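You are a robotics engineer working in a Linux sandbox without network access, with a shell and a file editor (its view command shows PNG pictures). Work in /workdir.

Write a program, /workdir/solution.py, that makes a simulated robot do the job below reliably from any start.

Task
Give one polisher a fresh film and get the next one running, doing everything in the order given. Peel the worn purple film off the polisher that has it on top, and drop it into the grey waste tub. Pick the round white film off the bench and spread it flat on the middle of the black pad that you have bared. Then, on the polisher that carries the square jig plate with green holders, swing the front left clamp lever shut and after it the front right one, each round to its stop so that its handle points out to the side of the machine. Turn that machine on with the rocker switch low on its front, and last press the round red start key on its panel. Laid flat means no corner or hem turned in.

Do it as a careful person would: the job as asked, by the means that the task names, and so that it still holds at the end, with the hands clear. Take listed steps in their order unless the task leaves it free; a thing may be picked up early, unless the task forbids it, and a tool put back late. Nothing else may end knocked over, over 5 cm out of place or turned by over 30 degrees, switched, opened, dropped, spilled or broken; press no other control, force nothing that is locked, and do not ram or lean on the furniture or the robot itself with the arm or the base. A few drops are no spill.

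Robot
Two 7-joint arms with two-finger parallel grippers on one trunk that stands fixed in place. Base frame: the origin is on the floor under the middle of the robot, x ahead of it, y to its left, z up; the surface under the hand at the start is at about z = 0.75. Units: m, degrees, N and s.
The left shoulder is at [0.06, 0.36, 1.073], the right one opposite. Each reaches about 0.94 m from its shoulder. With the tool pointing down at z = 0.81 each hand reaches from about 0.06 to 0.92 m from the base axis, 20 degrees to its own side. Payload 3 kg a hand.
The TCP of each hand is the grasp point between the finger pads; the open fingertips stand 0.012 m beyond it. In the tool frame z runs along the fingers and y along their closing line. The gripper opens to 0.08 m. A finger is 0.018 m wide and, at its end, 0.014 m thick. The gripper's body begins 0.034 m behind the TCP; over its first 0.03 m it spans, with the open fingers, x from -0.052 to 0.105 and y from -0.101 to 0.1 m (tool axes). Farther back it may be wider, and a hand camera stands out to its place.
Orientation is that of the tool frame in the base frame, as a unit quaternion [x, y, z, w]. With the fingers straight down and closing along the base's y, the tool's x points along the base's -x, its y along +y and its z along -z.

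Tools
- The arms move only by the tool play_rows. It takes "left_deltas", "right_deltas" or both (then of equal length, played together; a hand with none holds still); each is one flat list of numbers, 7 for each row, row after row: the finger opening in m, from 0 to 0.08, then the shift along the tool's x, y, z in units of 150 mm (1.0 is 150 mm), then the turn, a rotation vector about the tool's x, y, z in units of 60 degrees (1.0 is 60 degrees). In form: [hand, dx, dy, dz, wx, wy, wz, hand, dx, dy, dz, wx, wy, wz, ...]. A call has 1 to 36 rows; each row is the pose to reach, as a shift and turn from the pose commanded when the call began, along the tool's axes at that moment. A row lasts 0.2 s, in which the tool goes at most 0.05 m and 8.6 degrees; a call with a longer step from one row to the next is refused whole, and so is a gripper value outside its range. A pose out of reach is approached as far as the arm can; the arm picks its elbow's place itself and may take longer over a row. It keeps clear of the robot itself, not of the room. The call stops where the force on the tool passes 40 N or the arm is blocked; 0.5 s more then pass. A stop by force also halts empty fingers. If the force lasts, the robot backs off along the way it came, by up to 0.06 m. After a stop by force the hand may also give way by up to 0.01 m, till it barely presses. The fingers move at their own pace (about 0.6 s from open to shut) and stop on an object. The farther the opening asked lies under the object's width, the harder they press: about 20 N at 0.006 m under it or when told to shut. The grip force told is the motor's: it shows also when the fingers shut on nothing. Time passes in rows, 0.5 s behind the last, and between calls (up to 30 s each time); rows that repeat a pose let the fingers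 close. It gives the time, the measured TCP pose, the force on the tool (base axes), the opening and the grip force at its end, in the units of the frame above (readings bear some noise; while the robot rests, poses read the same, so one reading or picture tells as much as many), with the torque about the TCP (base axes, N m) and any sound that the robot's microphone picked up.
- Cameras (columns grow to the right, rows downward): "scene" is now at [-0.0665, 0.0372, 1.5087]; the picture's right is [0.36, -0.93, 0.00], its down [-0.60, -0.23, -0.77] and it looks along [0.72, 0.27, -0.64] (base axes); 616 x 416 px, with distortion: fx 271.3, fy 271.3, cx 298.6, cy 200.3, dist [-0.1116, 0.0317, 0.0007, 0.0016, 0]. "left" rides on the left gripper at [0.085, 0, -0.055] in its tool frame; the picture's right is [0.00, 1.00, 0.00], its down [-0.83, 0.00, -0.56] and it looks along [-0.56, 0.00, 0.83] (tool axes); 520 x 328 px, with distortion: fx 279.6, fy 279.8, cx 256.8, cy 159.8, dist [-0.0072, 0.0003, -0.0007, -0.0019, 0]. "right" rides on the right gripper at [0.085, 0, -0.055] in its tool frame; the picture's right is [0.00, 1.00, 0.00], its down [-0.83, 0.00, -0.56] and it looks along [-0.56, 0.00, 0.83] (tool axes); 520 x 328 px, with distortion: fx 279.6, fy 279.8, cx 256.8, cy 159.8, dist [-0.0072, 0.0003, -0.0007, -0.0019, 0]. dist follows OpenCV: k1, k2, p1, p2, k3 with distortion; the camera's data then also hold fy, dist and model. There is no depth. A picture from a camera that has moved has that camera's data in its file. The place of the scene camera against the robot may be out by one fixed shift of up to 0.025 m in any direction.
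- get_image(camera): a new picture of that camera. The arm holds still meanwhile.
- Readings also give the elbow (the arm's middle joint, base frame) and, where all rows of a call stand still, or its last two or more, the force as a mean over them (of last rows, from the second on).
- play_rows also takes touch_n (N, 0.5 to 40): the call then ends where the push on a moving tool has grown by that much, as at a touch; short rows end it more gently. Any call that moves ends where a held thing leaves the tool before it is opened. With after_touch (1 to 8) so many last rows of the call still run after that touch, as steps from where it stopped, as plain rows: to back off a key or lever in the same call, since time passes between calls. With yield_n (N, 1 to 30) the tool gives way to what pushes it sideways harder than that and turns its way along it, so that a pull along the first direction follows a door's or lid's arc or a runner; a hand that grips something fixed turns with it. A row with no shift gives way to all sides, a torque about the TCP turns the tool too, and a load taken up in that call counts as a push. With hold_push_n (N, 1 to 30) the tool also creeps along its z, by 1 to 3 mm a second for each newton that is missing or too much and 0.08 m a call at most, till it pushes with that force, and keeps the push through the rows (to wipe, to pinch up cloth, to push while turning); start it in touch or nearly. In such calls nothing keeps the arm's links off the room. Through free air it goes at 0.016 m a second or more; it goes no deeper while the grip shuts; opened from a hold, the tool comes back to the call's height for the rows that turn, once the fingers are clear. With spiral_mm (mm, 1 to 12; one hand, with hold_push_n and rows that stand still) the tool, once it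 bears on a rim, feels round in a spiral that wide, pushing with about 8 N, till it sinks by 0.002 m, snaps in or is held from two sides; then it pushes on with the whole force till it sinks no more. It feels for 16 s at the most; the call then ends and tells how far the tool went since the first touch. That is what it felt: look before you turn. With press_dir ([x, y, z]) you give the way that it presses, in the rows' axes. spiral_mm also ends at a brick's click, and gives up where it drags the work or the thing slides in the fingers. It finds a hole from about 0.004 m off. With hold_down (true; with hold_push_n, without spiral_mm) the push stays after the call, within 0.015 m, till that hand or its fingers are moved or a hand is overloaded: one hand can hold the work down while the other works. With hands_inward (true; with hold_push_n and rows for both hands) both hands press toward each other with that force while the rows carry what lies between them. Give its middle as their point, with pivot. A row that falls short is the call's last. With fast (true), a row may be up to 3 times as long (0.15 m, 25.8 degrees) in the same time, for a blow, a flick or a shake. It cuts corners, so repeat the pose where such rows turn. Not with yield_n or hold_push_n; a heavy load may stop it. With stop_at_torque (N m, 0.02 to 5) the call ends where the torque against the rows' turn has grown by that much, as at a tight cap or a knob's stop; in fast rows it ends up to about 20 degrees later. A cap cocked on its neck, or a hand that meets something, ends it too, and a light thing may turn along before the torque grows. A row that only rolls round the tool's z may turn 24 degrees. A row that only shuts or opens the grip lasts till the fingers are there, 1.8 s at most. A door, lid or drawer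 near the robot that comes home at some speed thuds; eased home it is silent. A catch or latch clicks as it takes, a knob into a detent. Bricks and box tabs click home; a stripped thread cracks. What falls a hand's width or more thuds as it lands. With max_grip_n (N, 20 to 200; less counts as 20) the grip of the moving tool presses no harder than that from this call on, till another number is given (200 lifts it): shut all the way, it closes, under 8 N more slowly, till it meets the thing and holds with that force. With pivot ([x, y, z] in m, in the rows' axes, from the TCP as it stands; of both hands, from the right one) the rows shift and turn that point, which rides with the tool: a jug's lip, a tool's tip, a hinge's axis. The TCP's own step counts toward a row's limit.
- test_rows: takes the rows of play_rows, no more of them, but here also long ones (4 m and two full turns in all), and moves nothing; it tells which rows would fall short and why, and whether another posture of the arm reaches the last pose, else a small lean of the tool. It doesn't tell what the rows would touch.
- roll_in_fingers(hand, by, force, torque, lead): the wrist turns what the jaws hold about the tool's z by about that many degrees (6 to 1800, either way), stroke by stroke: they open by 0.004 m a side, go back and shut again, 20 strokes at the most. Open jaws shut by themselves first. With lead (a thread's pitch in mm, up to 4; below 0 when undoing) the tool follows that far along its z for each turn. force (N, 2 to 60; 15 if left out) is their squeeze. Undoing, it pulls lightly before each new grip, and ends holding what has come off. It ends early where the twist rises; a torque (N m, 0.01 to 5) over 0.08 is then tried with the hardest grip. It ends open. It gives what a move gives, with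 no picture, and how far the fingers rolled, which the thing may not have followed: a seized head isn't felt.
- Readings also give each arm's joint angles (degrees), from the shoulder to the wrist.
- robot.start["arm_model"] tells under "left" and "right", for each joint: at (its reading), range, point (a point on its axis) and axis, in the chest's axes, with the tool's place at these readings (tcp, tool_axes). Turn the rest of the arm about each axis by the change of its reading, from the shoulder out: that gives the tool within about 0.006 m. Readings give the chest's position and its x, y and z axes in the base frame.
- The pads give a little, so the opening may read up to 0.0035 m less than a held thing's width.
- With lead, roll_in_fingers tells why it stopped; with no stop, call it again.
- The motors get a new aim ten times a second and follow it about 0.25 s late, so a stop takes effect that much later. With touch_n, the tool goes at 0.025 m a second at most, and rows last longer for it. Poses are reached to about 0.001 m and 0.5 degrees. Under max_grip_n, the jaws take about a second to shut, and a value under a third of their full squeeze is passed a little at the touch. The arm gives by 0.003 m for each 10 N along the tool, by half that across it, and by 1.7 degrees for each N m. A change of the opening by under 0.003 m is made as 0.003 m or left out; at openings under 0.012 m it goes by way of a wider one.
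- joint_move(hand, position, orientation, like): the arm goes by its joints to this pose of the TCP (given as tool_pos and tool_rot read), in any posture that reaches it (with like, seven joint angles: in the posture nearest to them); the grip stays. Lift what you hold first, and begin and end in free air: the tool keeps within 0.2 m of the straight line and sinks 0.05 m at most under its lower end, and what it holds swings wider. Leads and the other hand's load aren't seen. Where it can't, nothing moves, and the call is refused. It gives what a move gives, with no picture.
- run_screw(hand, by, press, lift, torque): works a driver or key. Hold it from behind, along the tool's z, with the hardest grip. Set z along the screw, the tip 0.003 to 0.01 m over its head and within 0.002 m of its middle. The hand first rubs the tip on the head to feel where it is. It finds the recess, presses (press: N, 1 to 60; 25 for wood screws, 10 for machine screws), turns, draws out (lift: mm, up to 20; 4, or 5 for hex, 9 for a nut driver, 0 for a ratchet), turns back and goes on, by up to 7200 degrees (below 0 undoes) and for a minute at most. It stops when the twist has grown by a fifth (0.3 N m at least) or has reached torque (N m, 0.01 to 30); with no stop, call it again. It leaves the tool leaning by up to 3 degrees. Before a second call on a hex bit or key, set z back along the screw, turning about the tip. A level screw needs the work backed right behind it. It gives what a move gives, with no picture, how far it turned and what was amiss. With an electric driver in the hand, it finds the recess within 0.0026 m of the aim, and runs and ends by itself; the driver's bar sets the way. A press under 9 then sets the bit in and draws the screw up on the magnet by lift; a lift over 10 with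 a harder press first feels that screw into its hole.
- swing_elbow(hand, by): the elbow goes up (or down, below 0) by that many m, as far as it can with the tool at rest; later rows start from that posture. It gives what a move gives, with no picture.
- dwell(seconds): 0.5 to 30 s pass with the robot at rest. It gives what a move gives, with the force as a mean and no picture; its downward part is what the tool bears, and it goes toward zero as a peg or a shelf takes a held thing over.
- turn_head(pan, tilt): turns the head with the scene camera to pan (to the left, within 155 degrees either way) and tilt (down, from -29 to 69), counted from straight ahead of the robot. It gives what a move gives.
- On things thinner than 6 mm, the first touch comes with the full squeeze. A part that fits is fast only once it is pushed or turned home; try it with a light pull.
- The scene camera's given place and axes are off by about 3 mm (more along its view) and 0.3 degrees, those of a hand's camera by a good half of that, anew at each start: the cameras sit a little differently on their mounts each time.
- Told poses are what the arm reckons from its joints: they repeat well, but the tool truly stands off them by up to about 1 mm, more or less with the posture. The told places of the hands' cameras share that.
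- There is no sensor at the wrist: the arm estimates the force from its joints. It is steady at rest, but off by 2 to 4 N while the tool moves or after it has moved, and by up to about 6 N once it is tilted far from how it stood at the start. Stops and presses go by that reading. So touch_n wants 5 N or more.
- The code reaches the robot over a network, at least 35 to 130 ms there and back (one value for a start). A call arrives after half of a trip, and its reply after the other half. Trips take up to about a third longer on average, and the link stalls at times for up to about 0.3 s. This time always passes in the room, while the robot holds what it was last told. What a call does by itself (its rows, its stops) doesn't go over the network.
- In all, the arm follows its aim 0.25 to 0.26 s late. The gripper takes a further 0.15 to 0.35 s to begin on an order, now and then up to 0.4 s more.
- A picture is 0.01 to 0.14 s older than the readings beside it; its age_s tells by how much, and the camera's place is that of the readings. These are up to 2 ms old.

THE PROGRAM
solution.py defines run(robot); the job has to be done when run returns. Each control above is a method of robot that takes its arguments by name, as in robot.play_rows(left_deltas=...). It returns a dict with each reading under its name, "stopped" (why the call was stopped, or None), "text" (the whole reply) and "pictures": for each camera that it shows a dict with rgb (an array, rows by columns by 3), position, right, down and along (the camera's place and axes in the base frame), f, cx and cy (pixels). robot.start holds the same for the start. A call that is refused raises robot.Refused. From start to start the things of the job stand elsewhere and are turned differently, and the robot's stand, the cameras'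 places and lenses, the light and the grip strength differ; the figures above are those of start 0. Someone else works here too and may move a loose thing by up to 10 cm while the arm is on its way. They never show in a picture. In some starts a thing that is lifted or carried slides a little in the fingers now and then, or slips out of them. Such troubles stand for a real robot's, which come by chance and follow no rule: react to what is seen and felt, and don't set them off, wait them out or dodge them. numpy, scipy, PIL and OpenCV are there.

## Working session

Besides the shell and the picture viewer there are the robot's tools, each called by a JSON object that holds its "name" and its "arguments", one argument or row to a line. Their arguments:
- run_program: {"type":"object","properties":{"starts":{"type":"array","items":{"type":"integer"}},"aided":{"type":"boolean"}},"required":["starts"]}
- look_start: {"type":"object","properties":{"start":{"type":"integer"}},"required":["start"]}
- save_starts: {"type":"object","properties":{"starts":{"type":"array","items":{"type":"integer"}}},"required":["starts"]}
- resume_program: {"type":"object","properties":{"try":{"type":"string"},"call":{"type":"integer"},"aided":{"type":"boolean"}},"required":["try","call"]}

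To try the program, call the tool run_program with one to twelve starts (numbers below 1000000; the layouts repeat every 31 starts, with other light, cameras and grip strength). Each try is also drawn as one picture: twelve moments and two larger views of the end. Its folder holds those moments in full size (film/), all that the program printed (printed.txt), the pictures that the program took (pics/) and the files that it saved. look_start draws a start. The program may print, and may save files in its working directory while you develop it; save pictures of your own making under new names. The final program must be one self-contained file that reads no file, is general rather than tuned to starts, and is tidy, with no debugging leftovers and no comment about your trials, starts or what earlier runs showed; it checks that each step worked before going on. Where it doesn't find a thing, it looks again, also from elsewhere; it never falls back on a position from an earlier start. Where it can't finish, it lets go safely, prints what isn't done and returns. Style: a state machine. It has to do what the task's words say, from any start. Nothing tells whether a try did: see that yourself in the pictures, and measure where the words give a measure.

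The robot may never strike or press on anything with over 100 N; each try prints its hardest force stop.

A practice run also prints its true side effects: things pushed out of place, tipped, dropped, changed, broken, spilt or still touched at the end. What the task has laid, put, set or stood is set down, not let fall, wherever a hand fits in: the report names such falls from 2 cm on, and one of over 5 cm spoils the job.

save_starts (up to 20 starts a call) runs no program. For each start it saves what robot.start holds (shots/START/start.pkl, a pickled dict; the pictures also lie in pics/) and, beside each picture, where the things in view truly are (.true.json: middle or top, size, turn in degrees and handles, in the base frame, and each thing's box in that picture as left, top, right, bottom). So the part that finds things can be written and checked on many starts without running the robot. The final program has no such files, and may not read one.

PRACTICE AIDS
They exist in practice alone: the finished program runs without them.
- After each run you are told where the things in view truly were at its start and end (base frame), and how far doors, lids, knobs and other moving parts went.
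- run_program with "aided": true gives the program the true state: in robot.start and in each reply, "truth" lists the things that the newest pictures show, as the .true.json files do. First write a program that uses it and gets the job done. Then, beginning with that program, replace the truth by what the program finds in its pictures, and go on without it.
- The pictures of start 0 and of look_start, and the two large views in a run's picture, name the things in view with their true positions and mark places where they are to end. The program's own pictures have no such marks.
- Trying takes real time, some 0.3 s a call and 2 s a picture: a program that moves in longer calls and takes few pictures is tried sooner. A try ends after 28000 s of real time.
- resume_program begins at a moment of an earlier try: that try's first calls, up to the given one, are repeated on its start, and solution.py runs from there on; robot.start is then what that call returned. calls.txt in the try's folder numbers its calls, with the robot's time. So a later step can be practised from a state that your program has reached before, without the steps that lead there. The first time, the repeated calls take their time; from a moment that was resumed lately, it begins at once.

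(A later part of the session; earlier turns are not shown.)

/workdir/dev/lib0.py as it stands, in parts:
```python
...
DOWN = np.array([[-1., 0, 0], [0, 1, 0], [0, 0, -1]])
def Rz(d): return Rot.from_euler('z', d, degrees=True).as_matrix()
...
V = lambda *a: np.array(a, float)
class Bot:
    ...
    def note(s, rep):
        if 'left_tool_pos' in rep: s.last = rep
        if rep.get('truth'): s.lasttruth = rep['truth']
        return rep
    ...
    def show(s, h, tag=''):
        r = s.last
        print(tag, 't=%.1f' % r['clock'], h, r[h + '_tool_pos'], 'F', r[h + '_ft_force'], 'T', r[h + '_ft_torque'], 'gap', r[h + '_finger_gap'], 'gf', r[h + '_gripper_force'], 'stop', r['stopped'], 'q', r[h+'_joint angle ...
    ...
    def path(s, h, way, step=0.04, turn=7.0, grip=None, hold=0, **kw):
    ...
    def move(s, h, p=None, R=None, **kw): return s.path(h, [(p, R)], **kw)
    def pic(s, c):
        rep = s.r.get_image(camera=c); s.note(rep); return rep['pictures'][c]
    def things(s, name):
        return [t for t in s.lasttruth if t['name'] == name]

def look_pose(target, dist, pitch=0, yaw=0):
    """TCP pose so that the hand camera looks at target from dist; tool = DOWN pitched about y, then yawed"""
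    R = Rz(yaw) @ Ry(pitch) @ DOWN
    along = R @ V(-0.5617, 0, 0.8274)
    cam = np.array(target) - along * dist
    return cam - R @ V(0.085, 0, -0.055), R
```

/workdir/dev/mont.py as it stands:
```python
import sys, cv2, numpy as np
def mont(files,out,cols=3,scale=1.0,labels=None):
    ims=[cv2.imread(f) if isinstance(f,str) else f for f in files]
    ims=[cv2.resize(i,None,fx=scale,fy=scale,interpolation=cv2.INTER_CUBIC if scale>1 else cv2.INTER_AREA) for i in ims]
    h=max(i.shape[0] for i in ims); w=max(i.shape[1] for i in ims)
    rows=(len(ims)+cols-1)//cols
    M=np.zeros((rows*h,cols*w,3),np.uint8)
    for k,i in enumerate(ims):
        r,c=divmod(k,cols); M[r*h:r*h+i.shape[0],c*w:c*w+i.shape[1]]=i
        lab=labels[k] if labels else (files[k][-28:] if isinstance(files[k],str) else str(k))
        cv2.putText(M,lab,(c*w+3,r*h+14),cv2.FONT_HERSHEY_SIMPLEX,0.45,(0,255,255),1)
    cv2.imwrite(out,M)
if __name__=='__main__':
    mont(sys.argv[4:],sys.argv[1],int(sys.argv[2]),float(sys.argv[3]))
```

```bash
cd /workdir; cat runs/005_start0/printed.txt | head -24| cut -c1-170; python3 dev/mont.py dev/m1.png 3 1.15 $(ls runs/005_start0/pics/*left.png | sed -n 2,9p)
```

```text
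P mid 80 15 pressed t=6.5 left [0.7629, 0.4193, 1.0322] F [0.2, 1.3, 15.4] T [-0.14, 0.12, 0.09] gap 0.08 gf 0.1 stop None q [-2.6, 30.1, -2.9, 81.9, 1.6, 67.8, -5.7]
P mid 80 15 shut t=13.3 left [0.7623, 0.4189, 1.0322] F [-0.2, 1.3, 15.1] T [-0.13, -0.07, 0.09] gap 0.0036 gf 6.0 stop None q [-2.6, 29.7, -2.9, 82.6, 1.6, 67.1, -5.7]
    P mid 80 15 [0.762, 0.419, 1.029] top 1.05 [[0.718, 0.436, 1.021], [0.719, 0.401, 1.019], [0.807, 0.401, 1.022], [0.804, 0.438, 1.019]] 0.54
    P mid 80 15 up [0.762, 0.419, 1.039] top 1.062 [[0.719, 0.429, 1.019], [0.719, 0.401, 1.027], [0.805, 0.407, 1.019], [0.805, 0.432, 1.021]] 0.49
    P mid 80 15 after [0.761, 0.419, 1.025] top 1.033 [[0.717, 0.46, 1.019], [0.718, 0.374, 1.023], [0.806, 0.377, 1.025], [0.804, 0.464, 1.026]] 1.0
P edge 50 15 pressed t=23.7 left [0.7128, 0.4187, 1.0321] F [-0.2, 1.2, 14.8] T [-0.21, -0.05, 0.07] gap 0.0499 gf 0.1 stop None q [-2.5, 20.4, -3.1, 96.8, 1.4, 62.5, -5.
P edge 50 15 shut t=27.9 left [0.7128, 0.4188, 1.0322] F [-0.6, 2.3, 15.9] T [-0.21, -0.09, 0.05] gap 0.0017 gf 20.4 stop None q [-2.5, 20.5, -3.0, 96.7, 1.3, 62.6, -6.0]
    P edge 50 15 [0.757, 0.42, 1.029] top 1.05 [[0.71, 0.45, 1.021], [0.712, 0.387, 1.02], [0.796, 0.381, 1.048], [0.795, 0.463, 1.043]] 0.87
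    P edge 50 15 up [0.756, 0.42, 1.029] top 1.048 [[0.71, 0.449, 1.029], [0.711, 0.39, 1.022], [0.798, 0.379, 1.032], [0.796, 0.463, 1.034]] 0.9
    P edge 50 15 after [0.76, 0.419, 1.026] top 1.047 [[0.716, 0.461, 1.027], [0.717, 0.377, 1.027], [0.805, 0.376, 1.025], [0.803, 0.462, 1.03]] 0.99
P straddle 55 8 pressed t=42.2 left [0.7627, 0.4586, 1.0321] F [0.3, 0.4, 6.8] T [-0.19, -0.01, 0.0] gap 0.0553 gf 0.0 stop None q [-5.2, 31.0, -3.7, 80.3, 2.2, 68.5, -9.
P straddle 55 8 shut t=49.0 left [0.7628, 0.4584, 1.0322] F [1.1, 0.1, 8.0] T [-0.06, 0.06, 0.16] gap 0.0026 gf 8.3 stop None q [-5.1, 30.9, -3.8, 80.5, 2.0, 68.3, -8.8]
    P straddle 55 8 [0.76, 0.428, 1.026] top 1.051 [[0.72, 0.469, 1.037], [0.714, 0.392, 1.032], [0.801, 0.383, 1.027], [0.799, 0.467, 1.035]] 0.83
    P straddle 55 8 up [0.76, 0.429, 1.033] top 1.067 [[0.717, 0.465, 1.052], [0.715, 0.391, 1.025], [0.803, 0.387, 1.024], [0.797, 0.467, 1.051]] 0.8
    P straddle 55 8 after [0.761, 0.406, 1.026] top 1.05 [[0.716, 0.447, 1.03], [0.719, 0.362, 1.029], [0.807, 0.365, 1.026], [0.799, 0.451, 1.027]] 0.94
W mid 40 8 pressed t=63.6 left [0.4903, 0.3998, 0.7632] F [-0.1, 0.7, 7.8] T [-0.13, 0.18, 0.03] gap 0.0396 gf 0.0 stop None q [-3.1, 22.3, -1.5, 147.7, 3.2, 9.8, -7.5]
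W mid 40 8 shut t=70.4 left [0.4904, 0.4, 0.7634] F [0.8, 1.6, 7.8] T [-0.13, -0.03, 0.15] gap 0.0032 gf 3.3 stop None q [-2.6, 22.3, -2.0, 147.8, 2.8, 9.8, -7.1]
    W mid 40 8 [0.491, 0.399, 0.756] top 0.778 [[0.446, 0.425, 0.75], [0.447, 0.373, 0.751], [0.535, 0.373, 0.753], [0.535, 0.427, 0.75]] 0.68
    W mid 40 8 up [0.49, 0.399, 0.767] top 0.793 [[0.446, 0.425, 0.759], [0.445, 0.379, 0.753], [0.533, 0.381, 0.75], [0.534, 0.418, 0.75]] 0.62
    W mid 40 8 after [0.488, 0.4, 0.758] top 0.78 [[0.445, 0.445, 0.753], [0.446, 0.357, 0.763], [0.532, 0.356, 0.763], [0.534, 0.442, 0.76]] 0.99
W mid 80 15 pressed t=80.3 left [0.4906, 0.3999, 0.7633] F [0.4, 1.1, 9.3] T [0.0, -0.05, -0.08] gap 0.0794 gf 0.1 stop None q [-3.3, 22.4, -1.3, 147.7, 3.2, 9.7, -7.9]
W mid 80 15 shut t=87.1 left [0.4916, 0.4005, 0.7632] F [1.3, -1.0, 14.3] T [0.07, 0.02, 0.02] gap 0.0022 gf 5.1 stop None q [-3.7, 22.5, -1.1, 147.7, 3.2, 9.3, -8.2]
    W mid 80 15 [0.493, 0.398, 0.767] top 0.793 [[0.452, 0.41, 0.762], [0.476, 0.382, 0.751], [0.534, 0.392, 0.75], [0.534, 0.408, 0.75]] 0.35
    W mid 80 15 up [0.488, 0.398, 0.781] top 0.806 [[0.446, 0.409, 0.772], [0.455, 0.375, 0.769], [0.53, 0.392, 0.763], [0.527, 0.417, 0.766]] 0.34
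```

View /workdir/dev/m1.png

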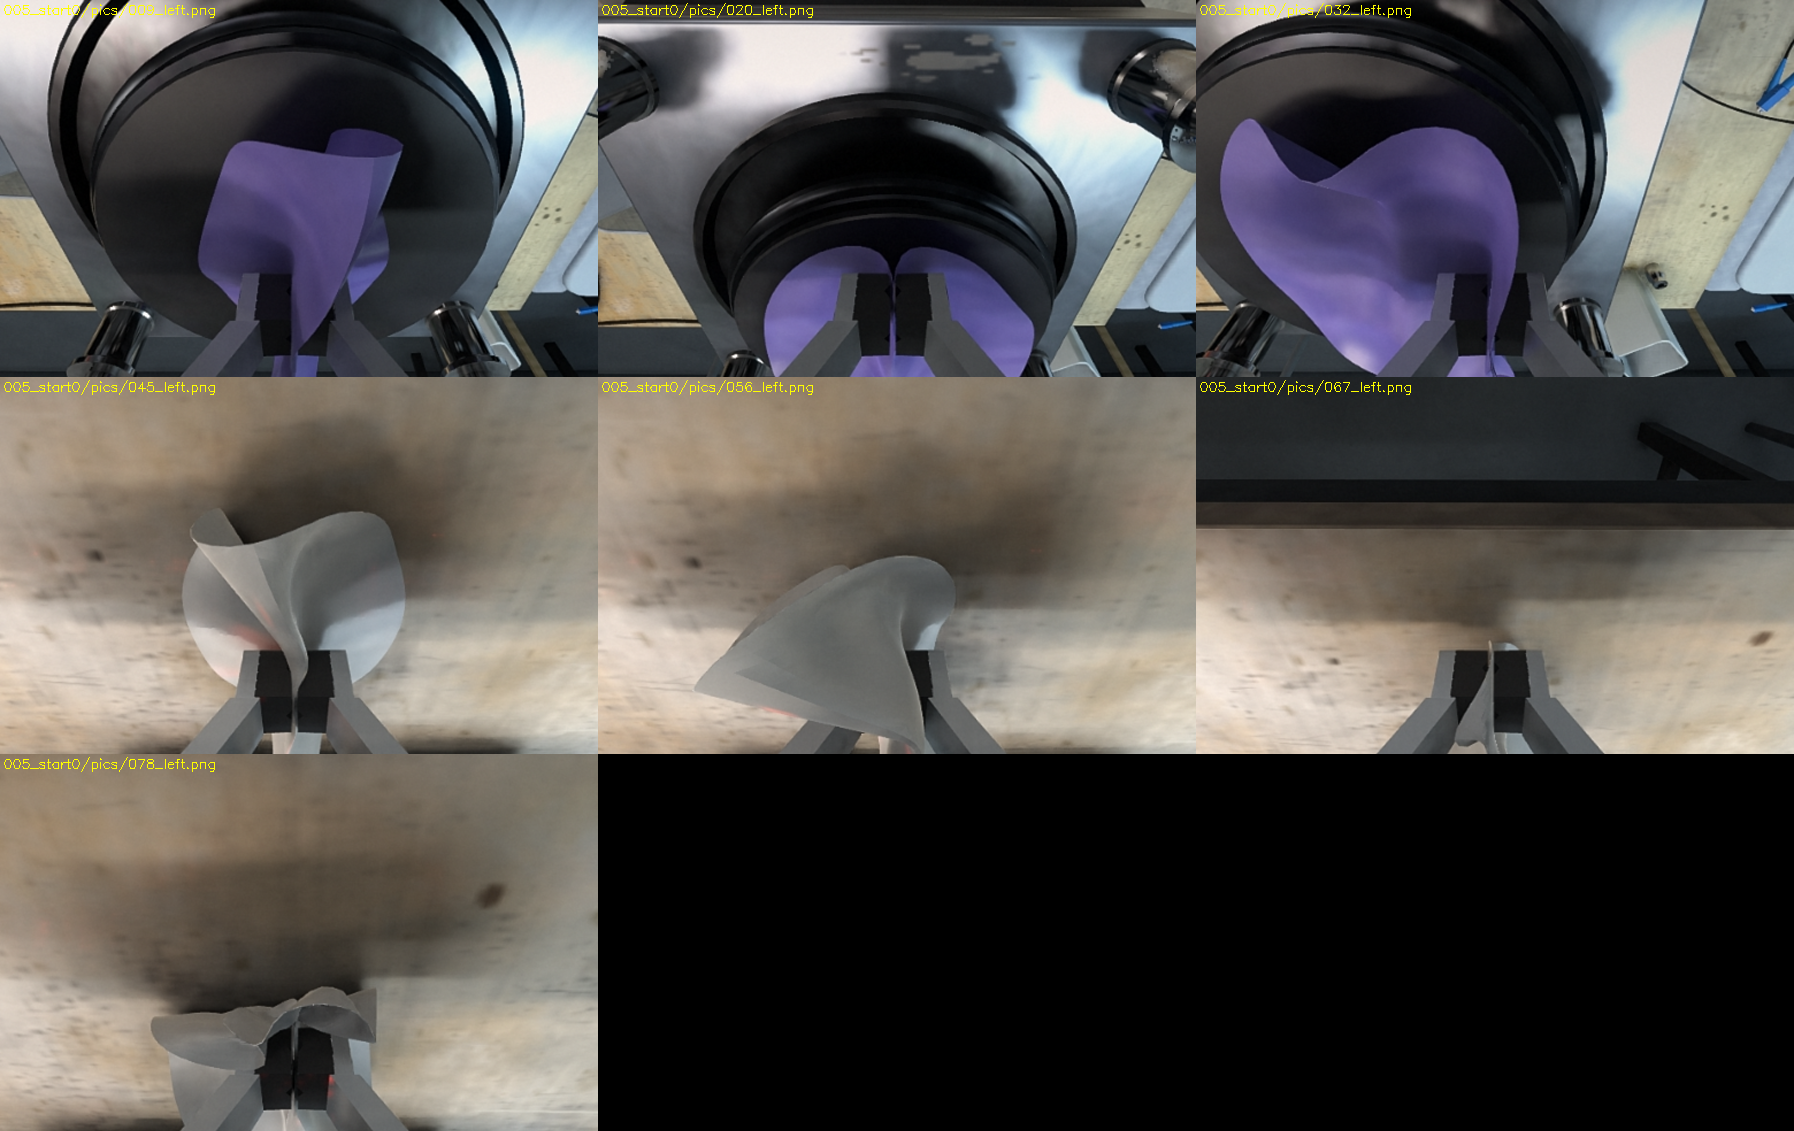

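```bash
cd /workdir; cat > dev/e4.py <<'E'
def films(b, tag):
    for t in b.things('polishing film'):
        print('   ', tag, t['centre'], 'top', t['top_z'], t['own_corners'], t['lies_open'])
def run(robot):
    b = Bot(robot)
    seat = V(0.762, 0.419, 1.019); w = V(0.49,0.4,0.75)
    b.move('left', w+V(-0.02,0.02,0.1), DOWN, grip=0.08); b.pic('left'); films(b,'a')
    b.path('left', [(V(0.47,0.4,1.12),DOWN),(seat+V(0,0,0.08),DOWN)]); b.pic('left'); films(b,'b')
    p, R = look_pose(seat+V(-0.02,0,0.02), 0.2, pitch=-35); b.path('left', [(seat+V(-0.05,0,0.13),R),(p, R)]); b.pic('left'); films(b,'b')
    b.note(robot.dwell(seconds=20)); b.pic('left'); films(b,'c')
E
cat dev/lib0.py dev/e4.py > solution.py; tail -3 runs/005_start0/calls.txt
```

```text
63 119.8 s play_rows
64 122.2 s play_rows
65 123.2 s play_rows
```

{"name": "resume_program", "arguments": {
  "try": "005_start0",
  "call": 65,
  "aided": true
}}

```text
start 0: the program ran to its end; ended at 151 s after 8 calls; force stops 0; side effects: none; picture: runs/006_start0/film.png
truly, at the start (base frame, m): polishing film middle [0.762, 0.419, 1.019], its own corners [[0.717, 0.464, 1.019], [0.717, 0.374, 1.019], [0.807, 0.374, 1.019], [0.807, 0.464, 1.019]], 100% lying open; waste water tub middle [0.478, 0.047, 0.8], turned 105.0 degrees; polishing film middle [0.49, 0.4, 0.75], its own corners [[0.445, 0.445, 0.75], [0.445, 0.355, 0.75], [0.535, 0.355, 0.75], [0.535, 0.445, 0.75]], 100% lying open; first polisher pad seat top [0.762, 0.419, 1.019], turned -90.0 degrees; front left clamp lever middle [0.658, 0.014, 1.043], turned to 115.0 degrees (shut 0.0, open 115.0); front right clamp lever middle [0.652, -0.162, 1.043], turned to 115.0 degrees (shut 0.0, open 115.0); mains switch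 middle [0.589, -0.152, 0.785], turned to -12.0 degrees (shut -12.0, open 12.0); start key middle [0.609, -0.125, 0.87], slid to -0.0 (shut 0.0, open 0.001); front right clamp lever middle [0.647, 0.324, 1.043], turned to 112.0 degrees (shut 0.0, open 115.0); front left clamp lever middle [0.651, 0.501, 1.043], turned to 115.0 degrees (shut 0.0, open 115.0); rubber polishing pad middle [0.762, 0.419, 1.016], turned -90.0 degrees; platen middle [0.762, 0.419, 1.008], turned to -0.0 degrees (shut 0.0, open 360.0); back right clamp lever middle [0.863, 0.325, 1.043], turned to 115.0 degrees (shut 0.0, open 115.0); back left clamp lever middle [0.861, 0.502, 1.043], turned to 115.0 degrees (shut 0.0, open 115.0); green-holder polishing jig middle [0.761, -0.073, 1.029], turned -91.0 degrees; start key middle [0.604, 0.361, 0.87], slid to -0.0 (shut 0.0, open 0.001)
truly, at the end (base frame, m): polishing film middle [0.761, 0.406, 1.026], its own corners [[0.716, 0.447, 1.03], [0.719, 0.362, 1.029], [0.807, 0.365, 1.026], [0.799, 0.451, 1.027]], 94% lying open; waste water tub middle [0.478, 0.047, 0.8], turned 105.0 degrees; polishing film middle [0.495, 0.429, 0.764], its own corners [[0.456, 0.458, 0.779], [0.461, 0.394, 0.764], [0.537, 0.393, 0.775], [0.527, 0.47, 0.757]], 69% lying open; first polisher pad seat top [0.762, 0.419, 1.019], turned -90.0 degrees; front left clamp lever middle [0.658, 0.014, 1.043], turned to 115.0 degrees (shut 0.0, open 115.0); front right clamp lever middle [0.652, -0.162, 1.043], turned to 115.0 degrees (shut 0.0, open 115.0); mains switch middle [0.589, -0.152, 0.785], turned to -12.0 degrees (shut -12.0, open 12.0); start key middle [0.609, -0.125, 0.87], slid to -0.0 (shut 0.0, open 0.001); front left clamp lever middle [0.651, 0.501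, 1.043], turned to 115.0 degrees (shut 0.0, open 115.0); front right clamp lever middle [0.647, 0.324, 1.043], turned to 112.0 degrees (shut 0.0, open 115.0); rubber polishing pad middle [0.762, 0.419, 1.016], turned -90.0 degrees; platen middle [0.762, 0.419, 1.008], turned to -0.0 degrees (shut 0.0, open 360.0); back left clamp lever middle [0.861, 0.502, 1.043], turned to 115.0 degrees (shut 0.0, open 115.0); back right clamp lever middle [0.863, 0.325, 1.043], turned to 115.0 degrees (shut 0.0, open 115.0); clear key middle [0.604, 0.384, 0.87], slid to -0.0 (shut 0.0, open 0.001); first fibre polisher middle [0.73, 0.416, 0.912], turned -90.0 degrees
truly, parts that move: front left clamp lever turns from 0 (shut) to 115 (open) degrees: 115 at the start, 115 to 115 on the way, 115 at the end; front right clamp lever turns from 0 (shut) to 115 (open) degrees: 115 at the start, 115 to 115 on the way, 115 at the end; mains switch turns from -12 (shut) to 12 (open) degrees: -12 at the start, -12 to -12 on the way, -12 at the end; start key slides from 0 (shut) to 1 (open) mm: -0 at the start, -0 to -0 on the way, -0 at the end; front right clamp lever turns from 0 (shut) to 115 (open) degrees: 112 at the start, 112 to 112 on the way, 112 at the end; front left clamp lever turns from 0 (shut) to 115 (open) degrees: 115 at the start, 115 to 115 on the way, 115 at the end; platen turns from 0 (shut) to 360 (open) degrees: -0 at the start, -0 to -0 on the way, -0 at the end; back right clamp lever turns from 0 (shut) to 115 (open) degrees: 115 at the start, 115 to 115 on the way, 115 at the end
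    a [0.761, 0.406, 1.026] top 1.05 [[0.716, 0.447, 1.03], [0.719, 0.362, 1.029], [0.807, 0.365, 1.026], [0.799, 0.451, 1.027]] 0.94
    a [0.495, 0.429, 0.764] top 0.787 [[0.456, 0.458, 0.779], [0.461, 0.394, 0.764], [0.536, 0.393, 0.775], [0.527, 0.47, 0.757]] 0.69
    b [0.761, 0.406, 1.026] top 1.05 [[0.716, 0.447, 1.03], [0.719, 0.362, 1.029], [0.807, 0.365, 1.026], [0.799, 0.451, 1.027]] 0.94
    b [0.495, 0.429, 0.764] top 0.787 [[0.456, 0.458, 0.779], [0.461, 0.394, 0.764], [0.537, 0.393, 0.775], [0.527, 0.47, 0.757]] 0.69
    b [0.761, 0.406, 1.026] top 1.05 [[0.716, 0.447, 1.03], [0.719, 0.362, 1.029], [0.807, 0.365, 1.026], [0.799, 0.451, 1.027]] 0.94
    b [0.495, 0.429, 0.764] top 0.787 [[0.456, 0.458, 0.779], [0.461, 0.394, 0.764], [0.537, 0.393, 0.775], [0.527, 0.47, 0.757]] 0.69
    c [0.761, 0.406, 1.026] top 1.05 [[0.716, 0.447, 1.03], [0.719, 0.362, 1.029], [0.807, 0.365, 1.026], [0.799, 0.451, 1.027]] 0.94
    c [0.495, 0.429, 0.764] top 0.787 [[0.456, 0.458, 0.779], [0.461, 0.394, 0.764], [0.537, 0.393, 0.775], [0.527, 0.47, 0.757]] 0.69
```

```bash
cd /workdir; python3 dev/mont.py dev/m1.png 2 1.4 $(ls runs/006_start0/pics/*left.png | tail -4)
```

```text
(no output)
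```

View /workdir/dev/m1.png

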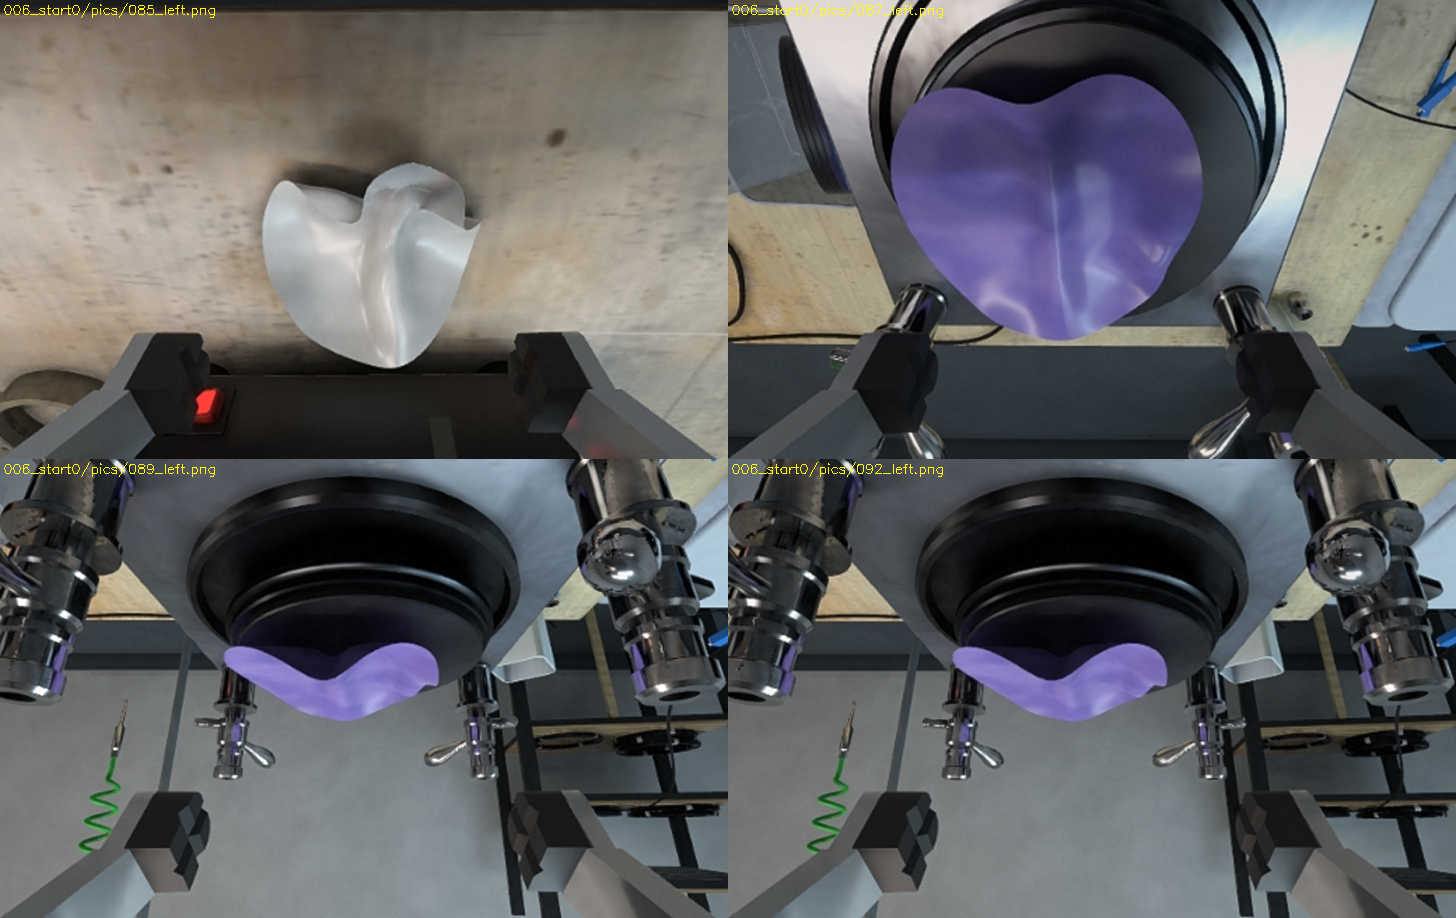

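```bash
cd /workdir; cat > dev/mk.py <<'E'
import sys, pickle, glob
ids={}
for f in glob.glob('/workdir/shots/*/start.pkl'):
    st=pickle.load(open(f,'rb')); ids[tuple(st['left_tool_pos'])]=int(f.split('/')[-2])
src=''.join(open(f).read()+'\n' for f in sys.argv[1:])
src+='\nSTART_IDS=%r\ndef start_id(robot):\n    p=np.array(robot.start["left_tool_pos"])\n    return min(START_IDS.items(), key=lambda kv: np.linalg.norm(np.array(kv[0])-p))[1]\n'%ids
open('/workdir/solution.py','w').write(src)
E
cat > dev/e5.py <<'E'
def film(b, near):
    return min(b.things('polishing film'), key=lambda t: np.linalg.norm(V(*t['centre'])-near))
def films(b, tag, near):
    t = film(b, near)
    print('   ', tag, t['centre'], 'top', t['top_z'], t['own_corners'], t['lies_open'])
def pinch(b, c, inside, gap, F, yaw, shut, tag=''):
    R = Rz(yaw) @ DOWN
    p = c + V(0,0,0) + (V(-1,0,0) if yaw == 0 and inside[0]=='t' else V(0,1,0))*(0.0635-inside[1])
    b.move('left', p+V(0,0,0.04), R, grip=gap, hold=2)
    b.move('left', p+V(0,0,0.016), R, step=0.012)
    b.move('left', None, None, hold=6, hold_push_n=F)
    b.show('left', tag+' pressed')
    b.move('left', None, None, grip=shut, hold=2, hold_push_n=F); b.show('left', tag+' shut')
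    films(b, tag, c)
    b.pic('left')
    b.move('left', p+V(0,0,0.06), R, step=0.008)
    b.pic('left'); films(b, tag+' up', c); b.show('left')
    b.move('left', p+V(0,0,0.02), R, step=0.008)
    b.move('left', None, None, grip=0.04, hold=3)
    b.move('left', p+V(0,0,0.05), R, step=0.012)
    b.move('left', c+V(0,0,0.08), DOWN, grip=0.08, hold=5); b.pic('left'); films(b, tag+' after', c)
VAR = {0:(('t',0.008),0.02,8,0,0.0), 1:(('t',0.005),0.03,8,0,0.0), 4:(('r',0.0045),0.015,8,0,0.0), 6:(('r',0.0085),0.023,8,0,0.0), 7:(('t',0.012),0.04,8,0,0.008), 9:(('t',0.0635),0.05,12,0,0.008)}
def run(robot):
    b = Bot(robot)
    v = VAR[start_id(robot)]; print(v)
    fs = sorted([V(*t['centre']) for t in b.things('polishing film')], key=lambda p: p[2]); w, seat = fs[0], fs[-1]
    b.path('left', [(V(w[0]-0.02,w[1],1.12),DOWN),(w+V(0,0,0.06),DOWN)])
    pinch(b, w, *v, tag='W')
E
python3 dev/mk.py dev/lib0.py dev/e5.py
```

```text
(no output)
```

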